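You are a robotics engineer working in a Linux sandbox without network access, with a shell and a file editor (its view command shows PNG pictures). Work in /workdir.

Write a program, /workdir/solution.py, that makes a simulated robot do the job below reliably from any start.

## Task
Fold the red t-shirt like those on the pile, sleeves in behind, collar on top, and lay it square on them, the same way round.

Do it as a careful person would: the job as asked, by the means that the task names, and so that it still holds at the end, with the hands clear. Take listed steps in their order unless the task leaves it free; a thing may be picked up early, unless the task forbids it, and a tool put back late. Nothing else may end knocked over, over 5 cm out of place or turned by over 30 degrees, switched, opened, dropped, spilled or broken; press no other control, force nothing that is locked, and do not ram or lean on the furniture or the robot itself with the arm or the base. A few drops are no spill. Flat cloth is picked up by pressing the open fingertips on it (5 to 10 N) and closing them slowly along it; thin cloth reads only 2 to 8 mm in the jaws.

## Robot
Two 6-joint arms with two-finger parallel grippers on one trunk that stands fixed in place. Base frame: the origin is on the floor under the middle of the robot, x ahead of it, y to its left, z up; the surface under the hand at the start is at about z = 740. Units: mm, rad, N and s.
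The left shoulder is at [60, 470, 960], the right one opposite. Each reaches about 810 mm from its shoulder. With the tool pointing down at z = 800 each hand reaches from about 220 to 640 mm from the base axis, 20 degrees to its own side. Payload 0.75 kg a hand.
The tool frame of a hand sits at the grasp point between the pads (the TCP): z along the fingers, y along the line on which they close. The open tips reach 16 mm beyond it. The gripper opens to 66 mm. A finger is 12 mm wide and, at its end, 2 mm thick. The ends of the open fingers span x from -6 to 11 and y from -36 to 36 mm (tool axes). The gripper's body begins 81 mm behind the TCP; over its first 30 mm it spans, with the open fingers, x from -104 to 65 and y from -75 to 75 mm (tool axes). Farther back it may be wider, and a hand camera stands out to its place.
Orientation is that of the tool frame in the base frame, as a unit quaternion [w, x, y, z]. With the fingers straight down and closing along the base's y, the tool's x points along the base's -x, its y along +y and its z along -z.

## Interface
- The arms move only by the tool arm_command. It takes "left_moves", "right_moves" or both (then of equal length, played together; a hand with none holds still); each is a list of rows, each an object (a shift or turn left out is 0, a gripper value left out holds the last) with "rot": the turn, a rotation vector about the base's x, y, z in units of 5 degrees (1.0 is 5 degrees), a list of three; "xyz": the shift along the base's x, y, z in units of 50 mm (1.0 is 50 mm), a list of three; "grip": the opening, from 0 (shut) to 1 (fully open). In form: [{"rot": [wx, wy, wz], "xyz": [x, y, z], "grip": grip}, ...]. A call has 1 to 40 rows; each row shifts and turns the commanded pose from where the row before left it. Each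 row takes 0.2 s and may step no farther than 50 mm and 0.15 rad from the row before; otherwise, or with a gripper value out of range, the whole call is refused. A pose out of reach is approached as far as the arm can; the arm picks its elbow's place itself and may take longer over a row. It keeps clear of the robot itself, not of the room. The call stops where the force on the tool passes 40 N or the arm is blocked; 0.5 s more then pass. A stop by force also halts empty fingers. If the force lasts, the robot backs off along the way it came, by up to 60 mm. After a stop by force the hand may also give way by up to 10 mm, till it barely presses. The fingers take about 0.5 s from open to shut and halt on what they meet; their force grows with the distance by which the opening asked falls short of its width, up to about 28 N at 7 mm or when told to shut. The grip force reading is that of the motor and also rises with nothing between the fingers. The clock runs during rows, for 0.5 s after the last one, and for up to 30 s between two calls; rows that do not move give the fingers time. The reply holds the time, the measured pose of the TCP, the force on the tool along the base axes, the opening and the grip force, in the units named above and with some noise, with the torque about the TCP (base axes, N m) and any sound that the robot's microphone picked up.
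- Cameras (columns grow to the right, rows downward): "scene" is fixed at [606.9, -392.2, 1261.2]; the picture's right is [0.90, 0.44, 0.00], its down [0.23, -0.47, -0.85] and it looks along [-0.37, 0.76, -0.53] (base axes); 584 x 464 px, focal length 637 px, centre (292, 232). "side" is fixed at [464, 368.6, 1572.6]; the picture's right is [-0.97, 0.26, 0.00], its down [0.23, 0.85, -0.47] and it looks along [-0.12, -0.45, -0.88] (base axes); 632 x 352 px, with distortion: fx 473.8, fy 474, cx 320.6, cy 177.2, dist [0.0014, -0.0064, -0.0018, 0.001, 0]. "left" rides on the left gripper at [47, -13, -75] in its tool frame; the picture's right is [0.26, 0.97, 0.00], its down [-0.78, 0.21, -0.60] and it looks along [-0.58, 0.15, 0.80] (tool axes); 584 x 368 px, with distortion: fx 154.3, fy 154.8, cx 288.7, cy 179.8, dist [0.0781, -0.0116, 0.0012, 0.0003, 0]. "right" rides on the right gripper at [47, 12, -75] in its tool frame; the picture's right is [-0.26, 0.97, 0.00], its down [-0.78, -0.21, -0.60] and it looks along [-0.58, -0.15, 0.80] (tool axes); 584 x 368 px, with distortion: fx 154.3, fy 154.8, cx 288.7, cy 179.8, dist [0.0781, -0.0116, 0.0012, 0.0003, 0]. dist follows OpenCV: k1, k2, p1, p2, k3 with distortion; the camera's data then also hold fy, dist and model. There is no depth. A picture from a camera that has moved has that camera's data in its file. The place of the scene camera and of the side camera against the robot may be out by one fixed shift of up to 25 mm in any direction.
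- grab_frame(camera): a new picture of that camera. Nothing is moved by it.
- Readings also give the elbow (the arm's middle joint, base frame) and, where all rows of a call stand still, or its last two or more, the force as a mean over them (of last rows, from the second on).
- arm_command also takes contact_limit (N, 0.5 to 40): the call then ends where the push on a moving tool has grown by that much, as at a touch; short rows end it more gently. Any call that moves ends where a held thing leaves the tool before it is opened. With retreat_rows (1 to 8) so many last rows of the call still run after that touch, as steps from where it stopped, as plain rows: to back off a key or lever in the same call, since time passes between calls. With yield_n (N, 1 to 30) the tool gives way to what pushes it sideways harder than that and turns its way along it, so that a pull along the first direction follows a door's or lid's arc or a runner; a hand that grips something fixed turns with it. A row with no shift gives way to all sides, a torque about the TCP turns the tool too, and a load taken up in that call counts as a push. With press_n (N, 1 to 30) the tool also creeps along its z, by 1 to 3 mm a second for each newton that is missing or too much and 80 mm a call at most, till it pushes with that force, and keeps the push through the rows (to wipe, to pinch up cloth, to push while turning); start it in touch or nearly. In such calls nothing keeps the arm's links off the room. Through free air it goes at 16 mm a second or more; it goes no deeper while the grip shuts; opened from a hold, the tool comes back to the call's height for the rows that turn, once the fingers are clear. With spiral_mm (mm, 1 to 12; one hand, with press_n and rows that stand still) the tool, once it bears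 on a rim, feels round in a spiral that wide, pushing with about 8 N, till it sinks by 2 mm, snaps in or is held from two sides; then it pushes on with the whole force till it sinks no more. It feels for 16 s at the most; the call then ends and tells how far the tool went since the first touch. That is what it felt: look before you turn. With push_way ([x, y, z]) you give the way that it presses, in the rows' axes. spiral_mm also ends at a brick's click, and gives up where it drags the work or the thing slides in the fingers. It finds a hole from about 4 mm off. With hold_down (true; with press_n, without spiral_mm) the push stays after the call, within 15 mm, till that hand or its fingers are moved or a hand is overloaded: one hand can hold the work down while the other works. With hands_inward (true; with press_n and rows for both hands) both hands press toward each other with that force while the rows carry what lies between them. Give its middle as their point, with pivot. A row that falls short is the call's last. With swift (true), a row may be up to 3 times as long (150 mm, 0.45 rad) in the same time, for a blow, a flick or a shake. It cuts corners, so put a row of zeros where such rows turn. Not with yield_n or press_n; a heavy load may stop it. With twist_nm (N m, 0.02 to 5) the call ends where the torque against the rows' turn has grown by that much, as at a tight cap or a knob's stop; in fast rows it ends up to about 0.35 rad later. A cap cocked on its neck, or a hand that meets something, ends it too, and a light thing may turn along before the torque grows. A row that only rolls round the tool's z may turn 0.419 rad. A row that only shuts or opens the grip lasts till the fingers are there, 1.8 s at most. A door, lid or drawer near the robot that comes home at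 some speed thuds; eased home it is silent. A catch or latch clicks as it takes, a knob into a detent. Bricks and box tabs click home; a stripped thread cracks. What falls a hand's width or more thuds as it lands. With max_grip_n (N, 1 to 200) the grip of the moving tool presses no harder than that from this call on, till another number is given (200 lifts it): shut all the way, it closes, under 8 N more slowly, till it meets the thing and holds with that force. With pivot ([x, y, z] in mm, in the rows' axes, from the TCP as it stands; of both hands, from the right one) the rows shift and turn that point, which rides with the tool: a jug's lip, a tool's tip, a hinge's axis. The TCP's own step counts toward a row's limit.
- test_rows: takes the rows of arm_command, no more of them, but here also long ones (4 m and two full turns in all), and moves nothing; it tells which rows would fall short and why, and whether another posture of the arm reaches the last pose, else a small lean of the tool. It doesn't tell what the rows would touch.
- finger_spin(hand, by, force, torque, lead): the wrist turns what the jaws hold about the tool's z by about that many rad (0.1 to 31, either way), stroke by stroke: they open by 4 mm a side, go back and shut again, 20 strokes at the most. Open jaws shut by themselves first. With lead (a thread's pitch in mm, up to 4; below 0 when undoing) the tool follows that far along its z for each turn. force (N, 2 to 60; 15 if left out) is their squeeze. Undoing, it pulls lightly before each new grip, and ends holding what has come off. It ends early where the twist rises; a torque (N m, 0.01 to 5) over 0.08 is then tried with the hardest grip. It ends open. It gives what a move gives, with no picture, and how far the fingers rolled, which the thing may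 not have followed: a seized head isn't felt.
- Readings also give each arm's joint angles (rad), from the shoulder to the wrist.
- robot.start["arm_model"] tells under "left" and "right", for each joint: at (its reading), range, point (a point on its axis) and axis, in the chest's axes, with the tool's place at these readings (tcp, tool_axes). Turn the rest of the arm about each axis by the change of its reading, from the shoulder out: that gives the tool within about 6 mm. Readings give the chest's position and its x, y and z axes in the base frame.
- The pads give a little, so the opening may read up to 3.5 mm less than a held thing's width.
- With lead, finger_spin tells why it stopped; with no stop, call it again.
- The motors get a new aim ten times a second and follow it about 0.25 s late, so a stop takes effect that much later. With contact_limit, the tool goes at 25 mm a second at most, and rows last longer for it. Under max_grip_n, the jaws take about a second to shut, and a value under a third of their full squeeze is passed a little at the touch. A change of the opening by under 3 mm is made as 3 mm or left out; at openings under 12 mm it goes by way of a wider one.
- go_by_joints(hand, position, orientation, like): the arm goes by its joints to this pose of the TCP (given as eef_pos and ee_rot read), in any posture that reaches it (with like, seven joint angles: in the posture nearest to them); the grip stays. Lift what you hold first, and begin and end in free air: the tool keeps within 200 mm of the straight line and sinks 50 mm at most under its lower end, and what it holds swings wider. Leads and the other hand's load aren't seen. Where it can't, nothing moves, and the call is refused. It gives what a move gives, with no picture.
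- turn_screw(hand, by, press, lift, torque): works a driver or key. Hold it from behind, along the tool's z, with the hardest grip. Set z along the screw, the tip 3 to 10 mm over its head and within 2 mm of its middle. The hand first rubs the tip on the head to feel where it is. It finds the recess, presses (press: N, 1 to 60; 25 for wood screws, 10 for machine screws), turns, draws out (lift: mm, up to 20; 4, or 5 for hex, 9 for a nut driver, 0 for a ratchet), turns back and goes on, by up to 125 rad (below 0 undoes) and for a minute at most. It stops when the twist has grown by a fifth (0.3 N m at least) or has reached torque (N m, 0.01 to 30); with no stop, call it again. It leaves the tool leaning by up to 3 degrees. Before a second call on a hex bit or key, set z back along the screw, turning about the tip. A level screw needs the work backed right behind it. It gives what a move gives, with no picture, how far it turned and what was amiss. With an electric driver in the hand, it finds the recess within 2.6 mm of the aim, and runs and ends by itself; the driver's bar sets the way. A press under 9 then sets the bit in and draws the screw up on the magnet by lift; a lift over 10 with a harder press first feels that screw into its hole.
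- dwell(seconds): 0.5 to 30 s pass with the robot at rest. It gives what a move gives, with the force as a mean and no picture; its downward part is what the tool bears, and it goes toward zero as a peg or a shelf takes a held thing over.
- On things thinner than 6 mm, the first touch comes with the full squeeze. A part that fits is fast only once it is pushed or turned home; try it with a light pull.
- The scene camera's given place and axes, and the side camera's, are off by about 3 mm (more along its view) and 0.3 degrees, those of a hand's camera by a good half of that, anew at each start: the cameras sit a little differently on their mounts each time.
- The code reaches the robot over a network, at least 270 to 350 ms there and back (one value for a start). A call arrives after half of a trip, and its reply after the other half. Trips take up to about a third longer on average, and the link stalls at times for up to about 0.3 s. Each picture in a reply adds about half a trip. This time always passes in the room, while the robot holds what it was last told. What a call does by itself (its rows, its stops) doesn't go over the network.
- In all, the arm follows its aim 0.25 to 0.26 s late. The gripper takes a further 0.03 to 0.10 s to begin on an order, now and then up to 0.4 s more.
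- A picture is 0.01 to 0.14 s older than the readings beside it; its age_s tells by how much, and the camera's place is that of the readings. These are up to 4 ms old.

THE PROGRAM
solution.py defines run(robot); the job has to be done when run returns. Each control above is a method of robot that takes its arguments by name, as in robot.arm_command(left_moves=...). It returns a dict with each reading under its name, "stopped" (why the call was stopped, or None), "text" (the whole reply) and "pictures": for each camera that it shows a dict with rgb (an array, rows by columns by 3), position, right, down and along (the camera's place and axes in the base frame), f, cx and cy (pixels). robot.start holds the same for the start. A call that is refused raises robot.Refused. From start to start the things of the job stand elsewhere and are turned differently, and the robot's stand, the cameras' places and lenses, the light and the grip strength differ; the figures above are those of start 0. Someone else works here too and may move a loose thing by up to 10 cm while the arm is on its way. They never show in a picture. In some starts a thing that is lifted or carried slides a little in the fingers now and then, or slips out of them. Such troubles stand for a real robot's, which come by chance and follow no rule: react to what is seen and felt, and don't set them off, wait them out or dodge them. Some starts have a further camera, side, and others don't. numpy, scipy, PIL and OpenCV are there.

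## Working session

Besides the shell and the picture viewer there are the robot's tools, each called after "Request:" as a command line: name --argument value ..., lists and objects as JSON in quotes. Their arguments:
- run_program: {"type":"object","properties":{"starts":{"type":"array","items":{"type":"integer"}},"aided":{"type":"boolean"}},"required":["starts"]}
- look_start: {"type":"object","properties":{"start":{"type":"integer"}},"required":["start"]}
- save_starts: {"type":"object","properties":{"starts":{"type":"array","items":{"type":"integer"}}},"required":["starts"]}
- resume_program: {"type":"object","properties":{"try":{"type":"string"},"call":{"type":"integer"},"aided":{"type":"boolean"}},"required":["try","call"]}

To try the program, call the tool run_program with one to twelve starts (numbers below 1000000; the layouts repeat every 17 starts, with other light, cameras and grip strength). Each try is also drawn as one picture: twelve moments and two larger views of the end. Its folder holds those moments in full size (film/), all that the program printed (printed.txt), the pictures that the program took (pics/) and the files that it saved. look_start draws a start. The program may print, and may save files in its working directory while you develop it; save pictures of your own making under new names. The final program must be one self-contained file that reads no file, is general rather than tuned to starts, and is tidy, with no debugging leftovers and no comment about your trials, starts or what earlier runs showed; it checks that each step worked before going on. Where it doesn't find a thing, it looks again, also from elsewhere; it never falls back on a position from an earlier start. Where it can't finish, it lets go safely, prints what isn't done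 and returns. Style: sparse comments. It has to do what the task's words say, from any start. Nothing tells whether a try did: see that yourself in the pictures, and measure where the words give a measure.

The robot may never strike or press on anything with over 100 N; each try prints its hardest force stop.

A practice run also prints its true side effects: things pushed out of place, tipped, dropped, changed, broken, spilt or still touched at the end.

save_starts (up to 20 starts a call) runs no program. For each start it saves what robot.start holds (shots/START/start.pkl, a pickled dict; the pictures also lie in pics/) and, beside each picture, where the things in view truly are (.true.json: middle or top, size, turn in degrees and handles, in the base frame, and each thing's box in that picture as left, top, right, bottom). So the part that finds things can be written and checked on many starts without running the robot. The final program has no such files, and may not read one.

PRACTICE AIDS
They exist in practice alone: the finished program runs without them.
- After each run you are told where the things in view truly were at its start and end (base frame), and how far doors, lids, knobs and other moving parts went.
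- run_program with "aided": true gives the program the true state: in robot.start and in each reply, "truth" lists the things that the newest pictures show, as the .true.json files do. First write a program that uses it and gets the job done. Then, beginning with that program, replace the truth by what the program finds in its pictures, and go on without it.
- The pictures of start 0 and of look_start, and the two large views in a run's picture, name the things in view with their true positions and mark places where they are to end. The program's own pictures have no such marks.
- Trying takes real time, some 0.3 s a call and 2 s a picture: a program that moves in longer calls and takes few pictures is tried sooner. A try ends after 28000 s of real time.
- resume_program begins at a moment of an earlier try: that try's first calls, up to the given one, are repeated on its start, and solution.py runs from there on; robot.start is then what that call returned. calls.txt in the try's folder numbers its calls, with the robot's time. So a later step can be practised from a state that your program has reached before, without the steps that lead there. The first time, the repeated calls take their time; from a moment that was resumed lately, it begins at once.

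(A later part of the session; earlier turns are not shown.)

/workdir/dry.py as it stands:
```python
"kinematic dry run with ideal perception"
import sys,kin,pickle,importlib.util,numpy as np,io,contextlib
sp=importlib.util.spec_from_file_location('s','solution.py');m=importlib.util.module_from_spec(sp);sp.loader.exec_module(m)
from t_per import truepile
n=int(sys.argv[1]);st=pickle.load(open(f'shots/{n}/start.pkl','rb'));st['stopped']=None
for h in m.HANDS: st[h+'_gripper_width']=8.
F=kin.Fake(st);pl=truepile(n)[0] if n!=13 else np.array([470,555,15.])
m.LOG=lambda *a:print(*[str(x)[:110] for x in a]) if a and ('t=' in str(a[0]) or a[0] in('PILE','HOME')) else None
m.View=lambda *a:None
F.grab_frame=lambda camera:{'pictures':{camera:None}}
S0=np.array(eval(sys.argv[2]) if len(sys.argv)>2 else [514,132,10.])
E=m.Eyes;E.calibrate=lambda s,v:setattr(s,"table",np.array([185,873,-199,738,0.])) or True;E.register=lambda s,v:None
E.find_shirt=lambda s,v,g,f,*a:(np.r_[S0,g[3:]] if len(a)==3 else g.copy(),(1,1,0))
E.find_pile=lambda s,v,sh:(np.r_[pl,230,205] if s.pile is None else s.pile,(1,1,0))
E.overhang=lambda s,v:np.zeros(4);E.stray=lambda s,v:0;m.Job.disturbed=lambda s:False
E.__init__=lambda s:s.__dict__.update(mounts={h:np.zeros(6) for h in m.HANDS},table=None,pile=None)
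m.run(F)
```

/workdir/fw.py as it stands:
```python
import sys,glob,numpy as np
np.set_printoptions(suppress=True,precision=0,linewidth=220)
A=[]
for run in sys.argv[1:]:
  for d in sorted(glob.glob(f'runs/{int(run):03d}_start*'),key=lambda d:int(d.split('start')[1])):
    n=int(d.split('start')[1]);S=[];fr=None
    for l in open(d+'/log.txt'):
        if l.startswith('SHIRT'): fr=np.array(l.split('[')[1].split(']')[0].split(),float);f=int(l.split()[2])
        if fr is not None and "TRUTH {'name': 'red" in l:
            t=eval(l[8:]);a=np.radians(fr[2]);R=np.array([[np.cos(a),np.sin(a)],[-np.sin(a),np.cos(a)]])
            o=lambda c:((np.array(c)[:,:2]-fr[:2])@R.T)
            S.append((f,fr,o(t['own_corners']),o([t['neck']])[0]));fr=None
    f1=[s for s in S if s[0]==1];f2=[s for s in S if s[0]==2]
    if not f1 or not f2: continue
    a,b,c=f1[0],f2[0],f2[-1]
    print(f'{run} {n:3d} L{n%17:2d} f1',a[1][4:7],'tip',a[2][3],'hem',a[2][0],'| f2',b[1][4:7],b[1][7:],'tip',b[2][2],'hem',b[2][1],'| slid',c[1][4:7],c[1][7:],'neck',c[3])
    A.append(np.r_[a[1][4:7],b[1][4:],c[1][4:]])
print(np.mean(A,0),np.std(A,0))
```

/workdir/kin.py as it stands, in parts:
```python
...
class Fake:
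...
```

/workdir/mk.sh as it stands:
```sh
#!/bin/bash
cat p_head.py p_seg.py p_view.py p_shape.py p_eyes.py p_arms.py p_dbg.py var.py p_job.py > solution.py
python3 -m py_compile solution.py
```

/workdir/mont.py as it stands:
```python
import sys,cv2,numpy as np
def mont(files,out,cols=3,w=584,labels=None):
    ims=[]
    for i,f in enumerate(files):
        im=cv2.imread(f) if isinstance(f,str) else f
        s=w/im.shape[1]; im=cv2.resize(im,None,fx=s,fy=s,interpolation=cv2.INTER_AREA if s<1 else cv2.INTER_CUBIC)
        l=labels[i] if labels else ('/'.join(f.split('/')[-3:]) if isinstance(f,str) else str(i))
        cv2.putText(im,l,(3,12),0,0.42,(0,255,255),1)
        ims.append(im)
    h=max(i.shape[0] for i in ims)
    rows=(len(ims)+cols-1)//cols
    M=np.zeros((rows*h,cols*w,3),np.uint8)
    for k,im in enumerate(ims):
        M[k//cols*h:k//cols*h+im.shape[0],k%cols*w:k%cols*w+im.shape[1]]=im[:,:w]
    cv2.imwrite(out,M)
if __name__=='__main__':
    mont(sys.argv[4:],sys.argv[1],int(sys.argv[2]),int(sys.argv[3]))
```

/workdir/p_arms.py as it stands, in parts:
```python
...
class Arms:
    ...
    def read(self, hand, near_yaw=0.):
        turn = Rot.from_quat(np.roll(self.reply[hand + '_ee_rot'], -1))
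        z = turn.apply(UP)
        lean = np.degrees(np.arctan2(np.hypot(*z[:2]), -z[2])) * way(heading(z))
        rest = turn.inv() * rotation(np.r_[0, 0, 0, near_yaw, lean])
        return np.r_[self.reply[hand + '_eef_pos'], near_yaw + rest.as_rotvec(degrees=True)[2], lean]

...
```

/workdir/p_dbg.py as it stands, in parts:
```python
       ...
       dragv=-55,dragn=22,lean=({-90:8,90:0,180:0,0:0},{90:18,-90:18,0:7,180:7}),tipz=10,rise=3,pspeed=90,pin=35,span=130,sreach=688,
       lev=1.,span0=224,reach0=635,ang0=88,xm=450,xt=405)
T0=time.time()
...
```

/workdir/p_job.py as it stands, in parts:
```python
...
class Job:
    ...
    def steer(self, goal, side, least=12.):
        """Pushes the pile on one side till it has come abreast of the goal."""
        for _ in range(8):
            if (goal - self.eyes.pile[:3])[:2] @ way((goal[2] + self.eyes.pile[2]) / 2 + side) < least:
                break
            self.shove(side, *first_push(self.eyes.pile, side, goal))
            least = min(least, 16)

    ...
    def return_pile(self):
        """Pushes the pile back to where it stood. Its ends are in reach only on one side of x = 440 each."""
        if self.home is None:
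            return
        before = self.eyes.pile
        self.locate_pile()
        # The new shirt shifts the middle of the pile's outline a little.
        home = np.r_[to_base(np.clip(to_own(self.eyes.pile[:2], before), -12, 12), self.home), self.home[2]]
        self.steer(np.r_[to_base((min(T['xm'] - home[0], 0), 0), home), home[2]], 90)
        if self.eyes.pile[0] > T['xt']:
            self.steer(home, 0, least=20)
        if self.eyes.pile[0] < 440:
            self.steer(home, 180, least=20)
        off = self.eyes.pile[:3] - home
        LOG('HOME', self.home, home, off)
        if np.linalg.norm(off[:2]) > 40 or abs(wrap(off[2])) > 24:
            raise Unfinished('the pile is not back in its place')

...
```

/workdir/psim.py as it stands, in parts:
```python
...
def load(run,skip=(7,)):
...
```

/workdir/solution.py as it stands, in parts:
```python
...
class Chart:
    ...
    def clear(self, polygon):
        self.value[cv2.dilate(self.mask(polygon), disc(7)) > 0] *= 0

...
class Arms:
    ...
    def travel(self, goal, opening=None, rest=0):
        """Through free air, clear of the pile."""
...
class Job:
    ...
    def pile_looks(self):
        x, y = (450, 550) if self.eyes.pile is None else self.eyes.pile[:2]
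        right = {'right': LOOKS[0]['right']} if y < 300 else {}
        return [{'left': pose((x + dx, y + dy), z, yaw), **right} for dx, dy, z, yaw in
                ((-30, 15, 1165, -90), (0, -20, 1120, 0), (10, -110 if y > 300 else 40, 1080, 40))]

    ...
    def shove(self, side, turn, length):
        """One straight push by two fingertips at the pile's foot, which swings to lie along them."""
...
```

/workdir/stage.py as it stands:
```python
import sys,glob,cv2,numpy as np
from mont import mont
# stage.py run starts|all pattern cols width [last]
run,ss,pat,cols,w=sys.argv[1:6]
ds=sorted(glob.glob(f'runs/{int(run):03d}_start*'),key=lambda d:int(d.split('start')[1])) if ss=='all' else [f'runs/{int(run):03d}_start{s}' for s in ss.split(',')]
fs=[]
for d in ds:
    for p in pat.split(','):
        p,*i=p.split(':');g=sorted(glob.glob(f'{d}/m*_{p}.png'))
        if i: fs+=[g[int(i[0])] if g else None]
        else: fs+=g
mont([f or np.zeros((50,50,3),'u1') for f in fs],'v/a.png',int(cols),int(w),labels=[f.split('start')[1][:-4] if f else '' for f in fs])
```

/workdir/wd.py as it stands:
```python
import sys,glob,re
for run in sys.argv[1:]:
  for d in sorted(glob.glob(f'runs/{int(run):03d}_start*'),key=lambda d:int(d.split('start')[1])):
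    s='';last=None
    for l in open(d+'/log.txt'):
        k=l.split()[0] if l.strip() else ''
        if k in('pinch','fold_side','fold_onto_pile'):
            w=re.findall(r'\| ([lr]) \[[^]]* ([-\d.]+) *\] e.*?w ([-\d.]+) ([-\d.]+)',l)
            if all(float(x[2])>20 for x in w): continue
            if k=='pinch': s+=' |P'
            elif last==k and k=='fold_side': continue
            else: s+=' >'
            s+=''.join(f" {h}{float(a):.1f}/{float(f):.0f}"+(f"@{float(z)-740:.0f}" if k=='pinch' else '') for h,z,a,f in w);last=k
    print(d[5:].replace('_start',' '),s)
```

```bash
cd /workdir && cat > dry3.py <<'E'
import sys,kin,pickle,importlib.util,numpy as np,io,contextlib
sp=importlib.util.spec_from_file_location('s','solution.py');m=importlib.util.module_from_spec(sp);sp.loader.exec_module(m)
m.LOG=lambda *a:None;m.Job.disturbed=lambda s:False;m.Job.locate_pile=lambda s:None
A=[];m.trace_move=lambda a,p:A.append(a.aim['left'].copy())
for x in (440,460,480,500,520):
  for y,a,t in((540,18,0),(590,0,0),(560,10,12),(560,10,-12)):
    st=pickle.load(open('shots/0/start.pkl','rb'));st['stopped']=None
    F=kin.Fake(st);J=m.Job(F);J.folds=3;J.eyes.pile=np.r_[x,y,a,223,207.];b=io.StringIO()
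    with contextlib.redirect_stdout(io.StringIO()): J.arms.travel(J.pile_looks()[0])
    A.clear()
    with contextlib.redirect_stdout(b): J.shove(180,t,40)
    print(x,y,a,t,A[1],A[2],'!!!!' in b.getvalue())
E
python3 dry3.py; grep -h "PUSHED.*\[180\.\|PUSHED.*\[0\." -A12 runs/02[346]*/log.txt | grep "PUSHED\|PILE" | cut -c1-200 | head -60
```

```text
440 540 18 0 [594.  590.  765.9  18.   -6.7  -2.2] [531.3 569.7 768.9  18.   -6.7  -2.2] False
440 590 0 0 [601.9 590.  765.9   0.   -7.    0. ] [535.9 590.  768.9   0.   -7.    0. ] False
440 560 10 12 [600.1 631.2 765.9  22.   -6.5  -2.6] [526.7 601.5 768.9  22.   -6.5  -2.6] False
440 560 10 -12 [614.8 547.9 765.9  -2.   -7.    0.2] [535.7 550.7 768.9  -2.   -7.    0.2] False
460 540 18 0 [614.  590.  765.9  18.   -6.7  -2.2] [551.3 569.7 768.9  18.   -6.7  -2.2] False
460 590 0 0 [621.9 590.  765.9   0.   -5.    0.4] [555.9 590.  768.9   0.   -7.    0. ] False
460 560 10 12 [620.1 631.2 765.9  22.   -1.7  -1.2] [546.7 601.5 768.9  22.   -6.5  -2.6] False
460 560 10 -12 [634.8 547.9 765.9  -2.   -3.    0.8] [555.7 550.7 768.9  -2.   -7.    0.2] False
480 540 18 0 [634.  590.  765.9  18.   -0.8  -0.9] [571.3 569.7 768.9  18.   -6.7  -2.2] False
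480 590 0 0 [641.9 590.  765.9   0.    0.8   1.6] [575.9 590.  768.9   0.   -7.    0. ] False
480 560 10 12 [640.1 631.2 765.9  22.    3.1   0.1] [566.7 601.5 768.9  22.   -6.5  -2.6] False
480 560 10 -12 [654.8 547.9 765.9  -2.    2.9   1.5] [575.7 550.7 768.9  -2.   -7.    0.2] False
500 540 18 0 [654.  590.  765.9  18.    4.1   0. ] [591.3 569.7 768.9  18.   -6.7  -2.2] False
500 590 0 0 [661.9 590.  765.9   0.    6.7   2.7] [595.9 590.  768.9   0.   -7.    0. ] False
500 560 10 12 [660.1 631.2 765.9  22.    9.    1.5] [586.7 601.5 768.9  22.   -6.5  -2.6] False
500 560 10 -12 [674.8 547.9 765.9  -2.    7.9   2.1] [595.7 550.7 768.9  -2.   -7.    0.2] False
520 540 18 0 [674.  590.  765.9  18.   10.    1.1] [611.3 569.7 768.9  18.   -6.7  -2.2] False
520 590 0 0 [681.9 590.  765.9   0.   11.7   3.6] [615.9 590.  768.9   0.   -6.    0.2] False
520 560 10 12 [680.1 631.2 765.9  22.   14.8   2.9] [606.7 601.5 768.9  22.   -6.5  -2.6] False
520 560 10 -12 [694.8 547.9 765.9  -2.   13.8   2.8] [615.7 550.7 768.9  -2.   -7.    0.2] False
PUSHED [371.5 437.8   7.8] [180.0, -8.0, 83.0] twist 0.0
PILE [360.3 439.8  14.7 224.9 209.3] [0.97, 0.98] truth {'top': [365.0, 438.0, 17.0], 'bot': [376.0, 452.0, 14.0]}
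PUSHED [362.  353.8  -1.9] [-90.0, -17.0, 86.0] twist 4.8
PILE [336.5 346.1  -0.8 229.4 210.6] [0.94, 1.0] truth {'top': [339.0, 340.0, 0.0], 'bot': [354.0, 350.0, -1.0]}
PUSHED [456.5 550.5  15.1] [0.0, 3.0, 21.0] twist 5.8
PILE [457.2 560.   15.1 241.5 217.9] [0.97, 0.97] truth {'top': [456.0, 554.0, 12.0], 'bot': [463.0, 552.0, 11.0]}
PUSHED [436.6 441.7  10.7] [180.0, -7.0, 65.0] twist 0.0
PILE [431.8 455.1  12.4 223.2 207.8] [0.96, 0.99] truth {'top': [429.0, 454.0, 14.0], 'bot': [440.0, 467.0, 11.0]}
PUSHED [370.9 445.2   9.3] [180.0, -3.0, 62.0] twist 1.2
PILE [367.1 449.9   9.5 223.3 207.7] [0.97, 0.99] truth {'top': [365.0, 449.0, 11.0], 'bot': [376.0, 461.0, 9.0]}
PUSHED [364.1 360.5  -4.9] [-90.0, -14.0, 89.0] twist 1.3
PILE [337.  358.9  -6.4 225.5 208.8] [0.96, 0.99] truth {'top': [333.0, 355.0, -5.0], 'bot': [347.0, 359.0, -7.0]}
PUSHED [361.7 186.7   4.1] [180.0, -2.0, 24.0] twist -2.0
PILE [360.1 188.7   6.3 226.2 206.9] [0.95, 0.97] truth {'top': [356.0, 183.0, 6.0], 'bot': [371.0, 199.0, 5.0]}
PUSHED [371.4 444.    7.7] [180.0, 11.0, 76.0] twist 0.0
PILE [376.1 429.2   4.7 222.2 207.4] [0.96, 0.99] truth {'top': [373.0, 427.0, 6.0], 'bot': [385.0, 437.0, 4.0]}
PUSHED [367.7 346.8  -8.8] [-90.0, -13.0, 83.0] twist -2.1
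PILE [344.  345.  -10.2 222.9 207.5] [0.96, 0.99] truth {'top': [339.0, 340.0, -9.0], 'bot': [352.0, 341.0, -10.0]}
PUSHED [370.8 443.3   8.6] [180.0, 1.0, 47.0] twist 0.0
PILE [368.  451.9   4.  223.9 206.1] [0.96, 0.98] truth {'top': [365.0, 453.0, 5.0], 'bot': [378.0, 462.0, 3.0]}
PUSHED [362.9 361.9  -6.2] [-90.0, -10.0, 90.0] twist -3.2
PILE [337.7 359.2  -9.5 225.6 208.3] [0.96, 0.97] truth {'top': [331.0, 358.0, -10.0], 'bot': [347.0, 357.0, -10.0]}
PUSHED [429.5 440.7  11.7] [180.0, -3.0, 58.0] twist 0.0
PILE [428.4 440.9  15.4 223.5 206.3] [0.96, 0.97] truth {'top': [427.0, 440.0, 17.0], 'bot': [437.0, 454.0, 15.0]}
PUSHED [372.  437.8   3.1] [180.0, -12.0, 57.0] twist 2.6
PILE [367.3 449.2   9.9 223.4 205.4] [0.96, 0.98] truth {'top': [364.0, 449.0, 11.0], 'bot': [376.0, 463.0, 9.0]}
PUSHED [364.3 360.   -4.9] [-90.0, -15.0, 89.0] twist 2.6
PILE [339.6 352.1  -4.5 227.8 207.6] [0.94, 0.98] truth {'top': [333.0, 351.0, -5.0], 'bot': [347.0, 354.0, -6.0]}
PUSHED [371.7 442.1   6.4] [180.0, 4.0, 115.0] twist 0.0
PILE [368.4 435.3   5.3 222.4 208.6] [0.97, 0.99] truth {'top': [368.0, 430.0, 6.0], 'bot': [379.0, 440.0, 4.0]}
PUSHED [363.7 350.8  -6.2] [-90.0, -12.0, 85.0] twist -0.7
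PILE [340.6 348.8  -8.5 223.9 210.3] [0.97, 0.99] truth {'top': [339.0, 343.0, -7.0], 'bot': [351.0, 345.0, -9.0]}
PUSHED [490.6 596.    1.8] [0.0, 4.0, 33.0] twist -1.8
PILE [487.8 601.7   2.7 228.8 212.9] [0.99, 0.99] truth {'top': [492.0, 600.0, 1.0], 'bot': [493.0, 599.0, 1.0]}
PUSHED [371.4 444.9   7.7] [180.0, 3.0, 80.0] twist 0.0
PILE [374.8 434.   10.5 223.9 209.2] [0.96, 0.97] truth {'top': [370.0, 436.0, 11.0], 'bot': [380.0, 449.0, 9.0]}
PUSHED [368.6 349.8  -7.2] [-90.0, -18.0, 84.0] twist 2.0
PILE [336.6 340.9  -4.7 225.5 210.7] [0.96, 0.97] truth {'top': [329.0, 342.0, -5.0], 'bot': [342.0, 344.0, -7.0]}
PUSHED [435.3 447.    9.1] [180.0, 13.0, 64.0] twist 0.0
PILE [432.7 438.2  -1.4 225.7 207.1] [0.98, 0.99] truth {'top': [428.0, 433.0, 0.0], 'bot': [441.0, 442.0, -2.0]}
PUSHED [372.  439.2  -1. ] [180.0, 0.0, 61.0] twist -7.4
PILE [368.6 438.6  -1.5 225.3 206.5] [0.97, 0.99] truth {'top': [364.0, 434.0, 0.0], 'bot': [378.0, 444.0, -2.0]}
PUSHED [361.8 353.1  -7.6] [-90.0, -6.0, 86.0] twist -7.7
PILE [350.9 353.1  -8.1 227.2 209.7] [0.96, 0.96] truth {'top': [347.0, 345.0, -6.0], 'bot': [362.0, 349.0, -9.0]}
PUSHED [501.  556.9  -3. ] [0.0, 4.0, 39.0] twist -12.0
PILE [499.1 565.2  -1.5 238.6 205.8] [0.98, 0.98] truth {'top': [501.0, 564.0, 2.0], 'bot': [501.0, 563.0, 0.0]}
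PUSHED [371.6 438.9  13.1] [180.0, -4.0, 88.0] twist 0.0
PILE [365.1 435.   15.4 226.1 208.3] [0.96, 0.97] truth {'top': [367.0, 435.0, 18.0], 'bot': [377.0, 449.0, 16.0]}
PUSHED [357.8 349.6   4.2] [-90.0, -11.0, 84.0] twist 1.6
PILE [358.2 346.2   6.9 225.8 212.3] [0.97, 0.98] truth {'top': [362.0, 344.0, 8.0], 'bot': [376.0, 361.0, 7.0]}
PUSHED [437.7 426.7  18.6] [180.0, 2.0, 65.0] twist 0.0
PILE [438.2 422.7  20.1 224.3 209.9] [0.99, 0.98] truth {'top': [436.0, 424.0, 22.0], 'bot': [444.0, 435.0, 19.0]}
PUSHED [371.9 436.8  11.5] [180.0, -17.0, 66.0] twist 1.1
PILE [366.6 436.1  12.5 226.4 207.4] [0.96, 0.98] truth {'top': [364.0, 438.0, 14.0], 'bot': [377.0, 450.0, 12.0]}
PUSHED [356.5 350.5   1.7] [-90.0, -11.0, 84.0] twist 1.1
PILE [351.9 347.6   0.4 226.1 212.7] [0.96, 0.97] truth {'top': [349.0, 346.0, 1.0], 'bot': [364.0, 356.0, 0.0]}
PUSHED [503.  560.5   2.4] [0.0, 7.0, 34.0] twist 4.9
PILE [506.5 560.6   4.9 233.4 207.8] [0.96, 0.98] truth {'top': [505.0, 556.0, 0.0], 'bot': [505.0, 551.0, 0.0]}
PUSHED [372.  437.2   0.9] [180.0, 9.0, 70.0] twist 0.0
PILE [366.2 437.5   2.2 222.  208.6] [0.96, 0.98] truth {'top': [369.0, 435.0, 4.0], 'bot': [381.0, 443.0, 2.0]}
```

```bash
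cd /workdir && python3 - <<'E'
def sub(f,a,b):
    s=open(f).read();assert s.count(a)==1,(f,a,s.count(a));open(f,'w').write(s.replace(a,b))
sub('p_job.py',"""        if self.eyes.pile[0] < 440:
            self.steer(home, 180, least=20)
""","""        if self.eyes.pile[0] < 520:
            self.steer(home, 180, least=26)
""")
sub('p_job.py','''"""Pushes the pile back to where it stood. Its ends are in reach only on one side of x = 440 each."""''','''"""Pushes the pile back to where it stood."""''')
sub('p_dbg.py',"xm=450,xt=405","xm=455,xt=420")
E
./mk.sh; for n in 0 5; do python3 dry.py $n 2>&1 | grep '!!!!\|short\|HOME\|Error\|Trace' | head; done
```

```text
HOME [463. 547.  18.] [463. 547.  18.] [-9.6 -2.9 -7.5]
HOME [503. 555.  20.] [503. 555.  20.] [-0.5  1.8 -7.5]
```

Request:
run_program --starts '[86,87,89,91,93,94,97,98,101,102,106,119]' --aided true

```text
start 86: the program ran to its end; ended at 293 s after 171 calls; force stops 0; side effects: none; picture: runs/028_start86/film.png
truly, at the start (base frame, mm): red t-shirt middle [514.0, 132.0, 742.0], its own corners (two of the hem, then the upper outer ends) [[226.0, 266.0, 742.0], [290.0, -93.0, 743.0], [687.0, -116.0, 743.0], [591.0, 424.0, 743.0]], the middle of its top edge [734.0, 171.0, 742.0], 100% lying open; folded red t-shirt middle [402.0, 564.0, 771.0], turned -78.0 degrees; folded red t-shirt middle [413.0, 577.0, 750.0], turned -81.0 degrees
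truly, at the end (base frame, mm): red t-shirt middle [400.0, 578.0, 795.0], its own corners (two of the hem, then the upper outer ends) [[497.0, 636.0, 788.0], [495.0, 547.0, 787.0], [443.0, 611.0, 792.0], [452.0, 551.0, 795.0]], the middle of its top edge [527.0, 586.0, 779.0], 28% lying open; folded red t-shirt middle [407.0, 572.0, 771.0], turned -83.0 degrees; folded red t-shirt middle [418.0, 581.0, 750.0], turned -83.0 degrees

start 87: the program ran to its end; ended at 301 s after 171 calls; force stops 0; side effects: none; picture: runs/028_start87/film.png
truly, at the start (base frame, mm): red t-shirt middle [514.0, 132.0, 742.0], its own corners (two of the hem, then the upper outer ends) [[226.0, 266.0, 742.0], [290.0, -93.0, 743.0], [687.0, -117.0, 743.0], [591.0, 424.0, 743.0]], the middle of its top edge [735.0, 170.0, 742.0], 100% lying open; folded red t-shirt middle [375.0, 581.0, 771.0], turned -83.0 degrees; folded red t-shirt middle [387.0, 590.0, 750.0], turned -86.0 degrees
truly, at the end (base frame, mm): red t-shirt middle [377.0, 577.0, 794.0], its own corners (two of the hem, then the upper outer ends) [[477.0, 628.0, 790.0], [481.0, 552.0, 792.0], [453.0, 591.0, 798.0], [428.0, 582.0, 799.0]], the middle of its top edge [504.0, 585.0, 780.0], 29% lying open; folded red t-shirt middle [379.0, 579.0, 771.0], turned -85.0 degrees; folded red t-shirt middle [390.0, 585.0, 750.0], turned -85.0 degrees

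start 89: the program ran to its end; ended at 330 s after 177 calls; force stops 0; side effects: none; picture: runs/028_start89/film.png
truly, at the start (base frame, mm): red t-shirt middle [514.0, 132.0, 742.0], its own corners (two of the hem, then the upper outer ends) [[226.0, 266.0, 742.0], [290.0, -93.0, 743.0], [687.0, -116.0, 743.0], [591.0, 424.0, 743.0]], the middle of its top edge [734.0, 171.0, 742.0], 100% lying open; folded red t-shirt middle [417.0, 566.0, 771.0], turned -93.0 degrees; folded red t-shirt middle [426.0, 566.0, 750.0], turned -96.0 degrees
truly, at the end (base frame, mm): red t-shirt middle [413.0, 575.0, 796.0], its own corners (two of the hem, then the upper outer ends) [[526.0, 641.0, 796.0], [500.0, 526.0, 788.0], [490.0, 598.0, 806.0], [475.0, 581.0, 789.0]], the middle of its top edge [542.0, 546.0, 777.0], 29% lying open; folded red t-shirt middle [420.0, 568.0, 771.0], turned -100.0 degrees; folded red t-shirt middle [426.0, 557.0, 750.0], turned -100.0 degrees

start 91: the program ran to its end; ended at 314 s after 173 calls; force stops 0; side effects: none; picture: runs/028_start91/film.png
truly, at the start (base frame, mm): red t-shirt middle [514.0, 132.0, 742.0], its own corners (two of the hem, then the upper outer ends) [[226.0, 266.0, 742.0], [290.0, -93.0, 743.0], [687.0, -117.0, 743.0], [591.0, 424.0, 743.0]], the middle of its top edge [735.0, 170.0, 742.0], 100% lying open; folded red t-shirt middle [401.0, 537.0, 771.0], turned -71.0 degrees; folded red t-shirt middle [410.0, 549.0, 750.0], turned -74.0 degrees
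truly, at the end (base frame, mm): red t-shirt middle [413.0, 562.0, 795.0], its own corners (two of the hem, then the upper outer ends) [[483.0, 634.0, 791.0], [518.0, 566.0, 795.0], [477.0, 605.0, 805.0], [469.0, 598.0, 790.0]], the middle of its top edge [538.0, 590.0, 777.0], 29% lying open

start 93: the program ran to its end; ended at 319 s after 168 calls; force stops 0; side effects: none; picture: runs/028_start93/film.png
truly, at the start (base frame, mm): red t-shirt middle [514.0, 132.0, 742.0], its own corners (two of the hem, then the upper outer ends) [[226.0, 266.0, 742.0], [290.0, -93.0, 743.0], [687.0, -117.0, 743.0], [591.0, 424.0, 743.0]], the middle of its top edge [735.0, 170.0, 742.0], 100% lying open; folded red t-shirt middle [398.0, 556.0, 771.0], turned -89.0 degrees; folded red t-shirt middle [407.0, 560.0, 750.0], turned -91.0 degrees
truly, at the end (base frame, mm): red t-shirt middle [391.0, 549.0, 796.0], its own corners (two of the hem, then the upper outer ends) [[468.0, 602.0, 798.0], [502.0, 535.0, 791.0], [457.0, 582.0, 804.0], [456.0, 578.0, 787.0]], the middle of its top edge [520.0, 513.0, 779.0], 30% lying open; folded red t-shirt middle [397.0, 548.0, 771.0], turned -88.0 degrees; folded red t-shirt middle [407.0, 548.0, 750.0], turned -90.0 degrees

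start 94: the program ran to its end; ended at 303 s after 168 calls; force stops 0; side effects: none; picture: runs/028_start94/film.png
truly, at the start (base frame, mm): red t-shirt middle [514.0, 132.0, 742.0], its own corners (two of the hem, then the upper outer ends) [[226.0, 266.0, 742.0], [290.0, -93.0, 743.0], [687.0, -116.0, 743.0], [591.0, 424.0, 743.0]], the middle of its top edge [734.0, 171.0, 742.0], 100% lying open; folded red t-shirt middle [388.0, 559.0, 771.0], turned -89.0 degrees; folded red t-shirt middle [396.0, 563.0, 750.0], turned -91.0 degrees
truly, at the end (base frame, mm): red t-shirt middle [378.0, 568.0, 795.0], its own corners (two of the hem, then the upper outer ends) [[479.0, 623.0, 792.0], [496.0, 541.0, 786.0], [423.0, 621.0, 799.0], [435.0, 567.0, 787.0]], the middle of its top edge [502.0, 539.0, 788.0], 28% lying open; folded red t-shirt middle [381.0, 557.0, 771.0], turned -90.0 degrees; folded red t-shirt middle [389.0, 560.0, 750.0], turned -90.0 degrees

start 97: the program ran to its end; ended at 369 s after 203 calls; force stops 0; side effects: none; picture: runs/028_start97/film.png
truly, at the start (base frame, mm): red t-shirt middle [514.0, 132.0, 742.0], its own corners (two of the hem, then the upper outer ends) [[226.0, 266.0, 742.0], [290.0, -93.0, 743.0], [687.0, -116.0, 743.0], [591.0, 424.0, 743.0]], the middle of its top edge [734.0, 171.0, 742.0], 100% lying open
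truly, at the end (base frame, mm): red t-shirt middle [546.0, 573.0, 794.0], its own corners (two of the hem, then the upper outer ends) [[656.0, 675.0, 795.0], [681.0, 529.0, 783.0], [575.0, 609.0, 803.0], [593.0, 601.0, 792.0]], the middle of its top edge [666.0, 591.0, 787.0], 29% lying open; folded red t-shirt middle [539.0, 566.0, 771.0], turned -79.0 degrees; folded red t-shirt middle [541.0, 570.0, 750.0], turned -80.0 degrees

start 98: the program ran to its end; ended at 339 s after 185 calls; force stops 0; side effects: none; picture: runs/028_start98/film.png
truly, at the start (base frame, mm): red t-shirt middle [514.0, 132.0, 742.0], its own corners (two of the hem, then the upper outer ends) [[226.0, 266.0, 742.0], [290.0, -93.0, 743.0], [687.0, -117.0, 743.0], [591.0, 424.0, 743.0]], the middle of its top edge [735.0, 170.0, 742.0], 100% lying open
truly, at the end (base frame, mm): red t-shirt middle [465.0, 554.0, 797.0], its own corners (two of the hem, then the upper outer ends) [[555.0, 610.0, 799.0], [554.0, 550.0, 787.0], [536.0, 567.0, 807.0], [511.0, 554.0, 794.0]], the middle of its top edge [591.0, 553.0, 779.0], 29% lying open; folded red t-shirt middle [469.0, 543.0, 771.0], turned -89.0 degrees; folded red t-shirt middle [481.0, 546.0, 750.0], turned -88.0 degrees

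start 101: the program ran to its end; ended at 367 s after 194 calls; force stops 0; side effects: none; picture: runs/028_start101/film.png
truly, at the start (base frame, mm): red t-shirt middle [514.0, 132.0, 742.0], its own corners (two of the hem, then the upper outer ends) [[226.0, 266.0, 742.0], [290.0, -93.0, 743.0], [687.0, -117.0, 743.0], [591.0, 424.0, 743.0]], the middle of its top edge [735.0, 170.0, 742.0], 100% lying open; folded red t-shirt middle [500.0, 564.0, 771.0], turned -94.0 degrees; folded red t-shirt middle [509.0, 563.0, 750.0], turned -96.0 degrees
truly, at the end (base frame, mm): red t-shirt middle [495.0, 569.0, 795.0], its own corners (two of the hem, then the upper outer ends) [[605.0, 628.0, 788.0], [603.0, 522.0, 790.0], [563.0, 579.0, 802.0], [543.0, 565.0, 788.0]], the middle of its top edge [616.0, 549.0, 780.0], 29% lying open; folded red t-shirt middle [497.0, 560.0, 771.0], turned -95.0 degrees; folded red t-shirt middle [497.0, 555.0, 750.0], turned -96.0 degrees

start 102: the program ran to its end; ended at 375 s after 205 calls; force stops 0; side effects: none; picture: runs/028_start102/film.png
truly, at the start (base frame, mm): red t-shirt middle [514.0, 132.0, 742.0], its own corners (two of the hem, then the upper outer ends) [[226.0, 266.0, 742.0], [290.0, -93.0, 743.0], [687.0, -117.0, 743.0], [591.0, 424.0, 743.0]], the middle of its top edge [735.0, 170.0, 742.0], 100% lying open; folded red t-shirt middle [463.0, 547.0, 771.0], turned -72.0 degrees; folded red t-shirt middle [473.0, 560.0, 750.0], turned -74.0 degrees
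truly, at the end (base frame, mm): red t-shirt middle [475.0, 552.0, 796.0], its own corners (two of the hem, then the upper outer ends) [[549.0, 619.0, 792.0], [579.0, 535.0, 790.0], [545.0, 593.0, 790.0], [523.0, 554.0, 788.0]], the middle of its top edge [604.0, 579.0, 768.0], 29% lying open; folded red t-shirt middle [478.0, 548.0, 771.0], turned -77.0 degrees; folded red t-shirt middle [488.0, 555.0, 750.0], turned -77.0 degrees

start 106: the program ran to its end; ended at 298 s after 167 calls; force stops 0; side effects: none; picture: runs/028_start106/film.png
truly, at the start (base frame, mm): red t-shirt middle [514.0, 132.0, 742.0], its own corners (two of the hem, then the upper outer ends) [[226.0, 266.0, 742.0], [290.0, -93.0, 743.0], [687.0, -117.0, 743.0], [591.0, 424.0, 743.0]], the middle of its top edge [735.0, 170.0, 742.0], 100% lying open; folded red t-shirt middle [417.0, 566.0, 771.0], turned -93.0 degrees
truly, at the end (base frame, mm): red t-shirt middle [414.0, 569.0, 796.0], its own corners (two of the hem, then the upper outer ends) [[533.0, 595.0, 786.0], [500.0, 517.0, 791.0], [487.0, 573.0, 789.0], [461.0, 576.0, 786.0]], the middle of its top edge [542.0, 555.0, 781.0], 28% lying open; folded red t-shirt middle [423.0, 566.0, 771.0], turned -99.0 degrees; folded red t-shirt middle [431.0, 556.0, 750.0], turned -99.0 degrees

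start 119: the program ran to its end; ended at 347 s after 194 calls; force stops 0; side effects: none; picture: runs/028_start119/film.png
truly, at the start (base frame, mm): red t-shirt middle [514.0, 132.0, 742.0], its own corners (two of the hem, then the upper outer ends) [[226.0, 266.0, 742.0], [290.0, -93.0, 743.0], [687.0, -117.0, 743.0], [591.0, 424.0, 743.0]], the middle of its top edge [735.0, 170.0, 742.0], 100% lying open; folded red t-shirt middle [463.0, 547.0, 771.0], turned -72.0 degrees; folded red t-shirt middle [473.0, 560.0, 750.0], turned -74.0 degrees
truly, at the end (base frame, mm): red t-shirt middle [466.0, 550.0, 797.0], its own corners (two of the hem, then the upper outer ends) [[535.0, 598.0, 789.0], [546.0, 560.0, 788.0], [537.0, 574.0, 802.0], [528.0, 568.0, 784.0]], the middle of its top edge [602.0, 547.0, 780.0], 29% lying open; folded red t-shirt middle [476.0, 549.0, 771.0], turned -78.0 degrees; folded red t-shirt middle [486.0, 556.0, 750.0], turned -79.0 degrees
```

```bash
cd /workdir; python3 oc.py 28 | grep -v end2 | cut -c1-220; python3 wd.py 28; python3 fw.py 28; python3 stage.py 28 all end:0,end:-1 6 290
```

```text
== 86 
   HOME [399.8 565.1  10.4] [397.6 567.   10.4] [ 5.  12.2 -1.1]
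   f2   hem   35 -44 slv   50 -24 near   97 -111 =208 far  111  -54 =165
   end  hem   52 -37 slv   34 -27 near   91  -93 =184 far  113  -96 =209 | u near -120 -108 far 104 116 hem 97 84 neck 121,0 top 77 zmin 43 pile [ -43. -377.   -8.] [ 4.2 -2.4 11.7 -0.8] stray 0.0
== 87 
   HOME [374.  580.2   5.9] [372.9 580.3   5.9] [ 5.8 -3.5 -0.3]
   f2   hem   33 -60 slv   59 -49 near   96 -120 =216 far  100  -98 =198
   end  hem   40 -36 slv    4  -4 near   98  -95 =193 far  105 -107 =212 | u near -112 -114 far 109 115 hem 101 98 neck 123,-5 top 78 zmin 41 pile [ -24. -398.   -4.] [ 5.8 -6.   8.1  6.3] stray 0.0
== 89 
   HOME [411.8 568.8  -4.6] [405.5 568.8  -4.6] [ 7.1  6.6 -3.3]
   f2   hem   59 -31 slv   37 -41 near  104 -108 =212 far  103  -90 =193
   end  hem   85 -33 slv   36  16 near   88 -100 =188 far  113 -107 =220 | u near -110 -122 far 98 122 hem 90 86 neck 124,-6 top 90 zmin 43 pile [ -58. -381.    5.] [ 7.  -7.  16.7 13.1] stray 0.0
== 91 
   HOME [399.7 540.9  17.5] [393.7 543.8  17.5] [19.4 16.3 -0.4]
   f2   hem   40 -46 slv   55 -24 near   96 -111 =207 far  106  -80 =186
   end  hem   55 -20 slv   29  25 near   97  -89 =186 far  118 -109 =227 | u near -121 -113 far 89 113 hem 83 96 neck 122,-4 top 79 zmin 38 pile [0. 0. 0.] [ 3.6 -3.2 17.2  8.5] stray 0.0
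== 93 
   HOME [394.1 554.9  -0.1] [389.  554.9  -0.1] [ 0.4 -9.6  0.4]
   f2   hem   47 -34 slv   57 -38 near  102 -105 =207 far  115  -81 =196
   end  hem   51 -17 slv   31  27 near   96  -93 =189 far   98 -126 =224 | u near -117 -117 far 111 110 hem 74 105 neck 123,-40 top 82 zmin 37 pile [ -42. -375.    1.] [ 8.3 -1.1 17.  16.5] stray 0.0
== 94 
   HOME [384.3 560.3   0.1] [383.  562.3   0.1] [-5.  -0.5  0.1]
   f2   hem   47 -41 slv   57 -22 near  102 -107 =209 far  112  -77 =189
   end  hem   64 -18 slv   62   7 near  106  -79 =185 far  109 -108 =217 | u near -116 -114 far 102 110 hem 97 115 neck 121,-19 top 77 zmin 43 pile [ -31. -380.    3.] [ 9.8 -0.6 10.4 -1.6] stray 0.0
== 97 
   HOME [535.  556.6   7.6] [541.1 557.6   7.6] [ 9.5 13.4  4.5]
   f2   hem   28 -46 slv   40 -39 near   95 -109 =204 far   92  -97 =189
   end  hem   85 -62 slv   34  23 near   97  -98 =195 far  103 -105 =208 | u near -100 -105 far 124 126 hem 133 131 neck 127,-1 top 82 zmin 40 pile [-182. -372.   -6.] [12.1 -7.2  0.8 16. ] stray 0.0
== 98 
   HOME [487.1 547.8  15.1] [485.4 553.6  15.1] [-17.8  -1.6  -9.9]
   f2   hem   32 -47 slv   48 -44 near   94 -114 =208 far  113  -74 =187
   end  hem   61   3 slv   19   9 near   97  -97 =194 far  114  -90 =204 | u near -118 -103 far 102 123 hem 88 87 neck 122,5 top 83 zmin 42 pile [-128. -365.  -14.] [ 4.8  2.1  6.5 -0.8] stray 0.0
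== 101 
   HOME [499.  557.2  -5.7] [498.1 562.9  -5.7] [-2.9 -1.5  2.1]
   f2   hem   55 -39 slv   67 -23 near  111 -105 =216 far  126  -87 =213
   end  hem   75 -31 slv   23   7 near  109  -89 =198 far  117 -103 =220 | u near -115 -111 far 102 118 hem 102 109 neck 119,-3 top 75 zmin 44 pile [-152. -384.    7.] [ 5.6 11.3 13.1  1. ] stray 0.0
== 102 
   HOME [462.6 544.4  15.9] [461.3 547.7  15.9] [14.7  0.3 -1.9]
   f2   hem   51 -41 slv   49 -42 near  101 -107 =208 far  108  -49 =157
   end  hem   54 -34 slv   30  -5 near   91  -88 =179 far  106 -104 =210 | u near -114 -113 far 116 128 hem 83 95 neck 130,5 top 90 zmin 40 pile [ -97. -365.  -14.] [12.   0.  10.5 -6.6] stray 0.0
== 106 
   HOME [416.8 564.6  -5.5] [411.6 564.9  -5.5] [ 7.4  0.9 -4.5]
   f2   hem   37 -37 slv   56 -55 near   97 -108 =205 far  105  -85 =190
   end  hem   41 -41 slv   11  10 near   88  -84 =172 far  103 -117 =220 | u near -115 -124 far 102 109 hem 105 84 neck 120,3 top 81 zmin 37 pile [ -58. -381.    3.] [  0.3 -11.5  15.2  17.9] stray 0.0
== 119 
   HOME [458.8 546.9  16.4] [454.8 547.9  16.4] [13.9  0.5 -3.8]
   f2   hem   18 -47 slv   59   5 near   85 -113 =198 far  119  -50 =169
   end  hem   35  -4 slv   12   8 near   99  -91 =190 far  115 -111 =226 | u near -116 -112 far 108 110 hem 66 69 neck 122,-27 top 82 zmin 41 pile [ -99. -366.  -16.] [ 7.2 -0.1 15.3  1.2] stray 0.0
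028 86  |P l3.2/33@18 r3.1/33@18 |P l3.1/33@50 r3.1/33@44 > l3.1/33 r3.1/33 |P l3.6/33@18 r2.9/33@18 |P l3.6/33@41 r2.9/33@36 > l3.5/33 r2.9/33 |P l7.4/14@14 r6.4/13@19 |P l7.3/13@26 r6.4/12@38 > l7.1/13 r6.3/12 > l7.1/14 r6.2/11
028 87  |P l3.4/30@18 r3.1/32@19 |P l3.4/30@49 r2.9/32@40 > l3.4/30 r3.1/32 |P l3.8/32@18 r2.9/31@19 |P l3.6/32@45 r2.9/32@31 > l3.6/32 r2.9/32 |P l7.8/15@18 r6.6/13@21 |P l7.8/15@29 r6.6/13@41 > l7.6/14 r6.2/12 > l7.6/13 r4.8/32
028 89  |P l5.9/5@19 r3.5/34@19 |P l3.5/33@50 r3.5/33@45 > l3.5/33 r3.5/33 |P l2.8/34@19 r6.3/4@19 |P l2.8/33@43 r3.1/33@35 > l2.8/33 r3.1/34 |P l8.0/12@22 r7.0/11@22 |P l7.7/11@33 r7.0/10@42 > l7.3/10 r6.3/9 > l7.3/10 r5.9/8
028 91  |P l11.2/0@18 r6.8/0@19 |P l6.2/9@18 r3.1/28@18 |P l4.3/29@48 r3.1/27@41 > l4.3/29 r3.1/27 |P l5.9/6@18 r5.9/5@18 |P l5.3/4@40 r3.1/29@33 > l5.3/4 r3.1/29 |P l7.8/15@16 r6.5/15@21 |P l6.5/12@24 r6.2/14@39 > l6.2/12 r6.2/13 > l6.5/11 r5.0/29
028 93  |P l3.7/33@19 r5.9/5@18 |P l3.5/33@50 r3.1/33@46 > l3.5/33 r3.1/33 |P l7.3/0@19 r7.0/1@18 |P l3.3/33@19 r3.1/33@18 |P l3.3/33@42 r3.1/33@31 > l3.3/33 r3.1/32 |P l6.2/17@24 r6.6/19@21 |P l5.9/17@37 r6.6/19@38 > l5.5/33 r5.3/33 > l5.5/33 r5.1/33
028 94  |P l5.5/3@18 r7.9/3@19 |P l3.5/21@50 r3.3/19@41 > l3.5/21 r3.3/19 |P l3.7/21@18 r7.3/8@19 |P l3.7/21@42 r7.0/8@31 > l3.7/21 r7.0/8 |P l11.0/4@16 r13.4/0@18 |P l7.3/10@15 r6.8/8@17 |P l7.3/10@24 r6.6/8@36 > l7.0/9 r6.6/7 > l7.0/10 r6.4/7
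028 97  |P l6.3/7@17 r3.9/33@19 |P l6.0/6@49 r3.9/33@45 > l6.0/6 r3.9/33 |P l5.7/3@17 r5.4/6@18 |P l3.0/33@42 r3.0/33@34 > l3.0/34 r3.0/33 |P l7.5/7@18 r8.1/9@17 |P l7.5/6@30 r7.5/8@34 > l7.2/6 r7.5/7 > l7.2/5 r7.2/7
028 98  |P l3.6/24@18 r6.6/4@20 |P l3.6/24@50 r3.3/24@45 > l3.6/24 r3.3/24 |P l5.9/3@18 r3.0/24@20 |P l3.6/24@43 r3.0/24@37 > l3.6/24 r3.0/24 |P l7.6/10@20 r7.3/22@24 |P l7.6/10@30 r7.3/22@44 > l7.3/9 r6.6/20 > l7.3/9 r6.3/20
028 101  |P l3.7/31@19 r6.0/5@18 |P l3.7/31@50 r2.9/33@44 > l3.7/30 r2.9/33 |P l3.5/33@19 r3.1/32@18 |P l3.5/33@43 r3.0/32@32 > l3.5/33 r3.0/31 |P l7.4/13@24 r8.0/9@19 |P l7.2/13@32 r7.4/7@39 > l7.1/12 r7.4/6 > l7.1/12 r7.1/6
028 102  |P l3.2/21@18 r3.5/22@22 |P l3.2/22@48 r3.2/22@50 > l3.2/22 r3.2/22 |P l5.8/3@18 r3.2/22@22 |P l3.5/22@43 r3.2/22@36 > l3.5/22 r3.2/21 |P l8.0/9@17 r7.2/13@28 |P l6.8/7@23 r7.0/14@48 > l6.8/6 r6.2/12 > l6.8/6 r5.0/22
028 106  |P l3.6/22@19 r3.2/22@19 |P l3.6/22@52 r3.2/22@39 > l3.4/23 r3.2/22 |P l3.6/22@20 r3.4/21@19 |P l3.6/22@44 r3.4/20@35 > l3.6/22 r3.4/20 |P l7.8/13@22 r8.0/11@22 |P l7.6/13@29 r7.6/10@42 > l7.6/12 r7.0/9 > l7.6/12 r6.8/9
028 119  |P l3.3/33@18 r3.3/33@22 |P l3.3/33@49 r3.3/33@48 > l3.3/33 r3.3/33 |P l3.6/33@18 r5.6/4@22 |P l3.3/32@43 r3.0/33@37 > l3.6/33 r3.0/33 |P l6.3/13@17 r6.9/14@28 |P l5.9/13@25 r6.6/14@46 > l5.9/13 r6.3/12 > l5.9/13 r5.9/11
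28  86 L 1 f1 [101.  92.  86.] tip [127. -58.] hem [-245.   39.] | f2 [105. 105. 103.] [104.  95.  87.] tip [135.  45.] hem [-239.  -39.] | slid [100. 104. 110.] [108.  90.  76.] neck [243.   3.]
28  87 L 2 f1 [95. 90. 77.] tip [132. -78.] hem [-246.   33.] | f2 [104. 100.  98.] [107.  98.  98.] tip [142.  59.] hem [-240.  -49.] | slid [ 95.  96. 102.] [117.  97.  93.] neck [243.  -2.]
28  89 L 4 f1 [94. 91. 95.] tip [136. -60.] hem [-242.   49.] | f2 [108.  95. 103.] [102.  97.  93.] tip [140.  32.] hem [-240.  -31.] | slid [103. 100. 105.] [105.  90.  85.] neck [247.  -3.]
28  91 L 6 f1 [96. 93. 84.] tip [123. -58.] hem [-248.   35.] | f2 [102. 102.  98.] [104. 100.  97.] tip [143.  47.] hem [-239.  -46.] | slid [105. 102.  97.] [105.  94.  92.] neck [247.   3.]
28  93 L 8 f1 [92. 88. 90.] tip [140. -76.] hem [-245.   29.] | f2 [101. 104. 107.] [108.  97.  90.] tip [125.  55.] hem [-243.  -39.] | slid [109. 104. 115.] [104.  87.  79.] neck [247.  -1.]
28  94 L 9 f1 [96. 95. 91.] tip [134. -64.] hem [-247.   33.] | f2 [106. 105. 101.] [100.  86.  85.] tip [137.  50.] hem [-245.  -32.] | slid [103. 106. 111.] [106.  80.  74.] neck [243.   2.]
28  97 L12 f1 [90. 86. 83.] tip [120. -58.] hem [-245.   18.] | f2 [101.  98.  93.] [105.  99.  96.] tip [134.  47.] hem [-241.  -43.] | slid [98. 96. 95.] [107. 100.  92.] neck [239.   0.]
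28  98 L13 f1 [92. 93. 92.] tip [138. -73.] hem [-245.   22.] | f2 [103. 101. 104.] [101.  94.  91.] tip [137.  43.] hem [-240.  -41.] | slid [102.  98. 112.] [105.  91.  81.] neck [245.   4.]
28 101 L16 f1 [98. 95. 89.] tip [145. -66.] hem [-237.   33.] | f2 [112. 110. 111.] [97. 94. 95.] tip [153.  58.] hem [-230.  -32.] | slid [108. 102. 121.] [107.  92.  81.] neck [240.  10.]
28 102 L 0 f1 [102.  85.  90.] tip [133. -76.] hem [-247.   48.] | f2 [104.  96.  96.] [103.  94.  91.] tip [137.  43.] hem [-238.  -41.] | slid [108.  88.  98.] [104.  90.  78.] neck [248.   6.]
28 106 L 4 f1 [96. 85. 83.] tip [136. -88.] hem [-243.   34.] | f2 [101.  98.  99.] [103.  95.  95.] tip [138.  52.] hem [-235.  -33.] | slid [ 99.  99. 104.] [103.  92.  87.] neck [241.   5.]
28 119 L 0 f1 [83. 86. 96.] tip [142. -43.] hem [-237.   -0.] | f2 [ 90. 103. 112.] [104.  89.  84.] tip [132.  57.] hem [-237.  -41.] | slid [ 90.  94. 116.] [109.  87.  75.] neck [244.   4.]
[ 95.  90.  88. 103. 101. 102. 103.  95.  92. 102.  99. 107. 107.  91.  83.] [5. 4. 5. 5. 4. 6. 3. 4. 4. 6. 5. 8. 3. 5. 7.]
```

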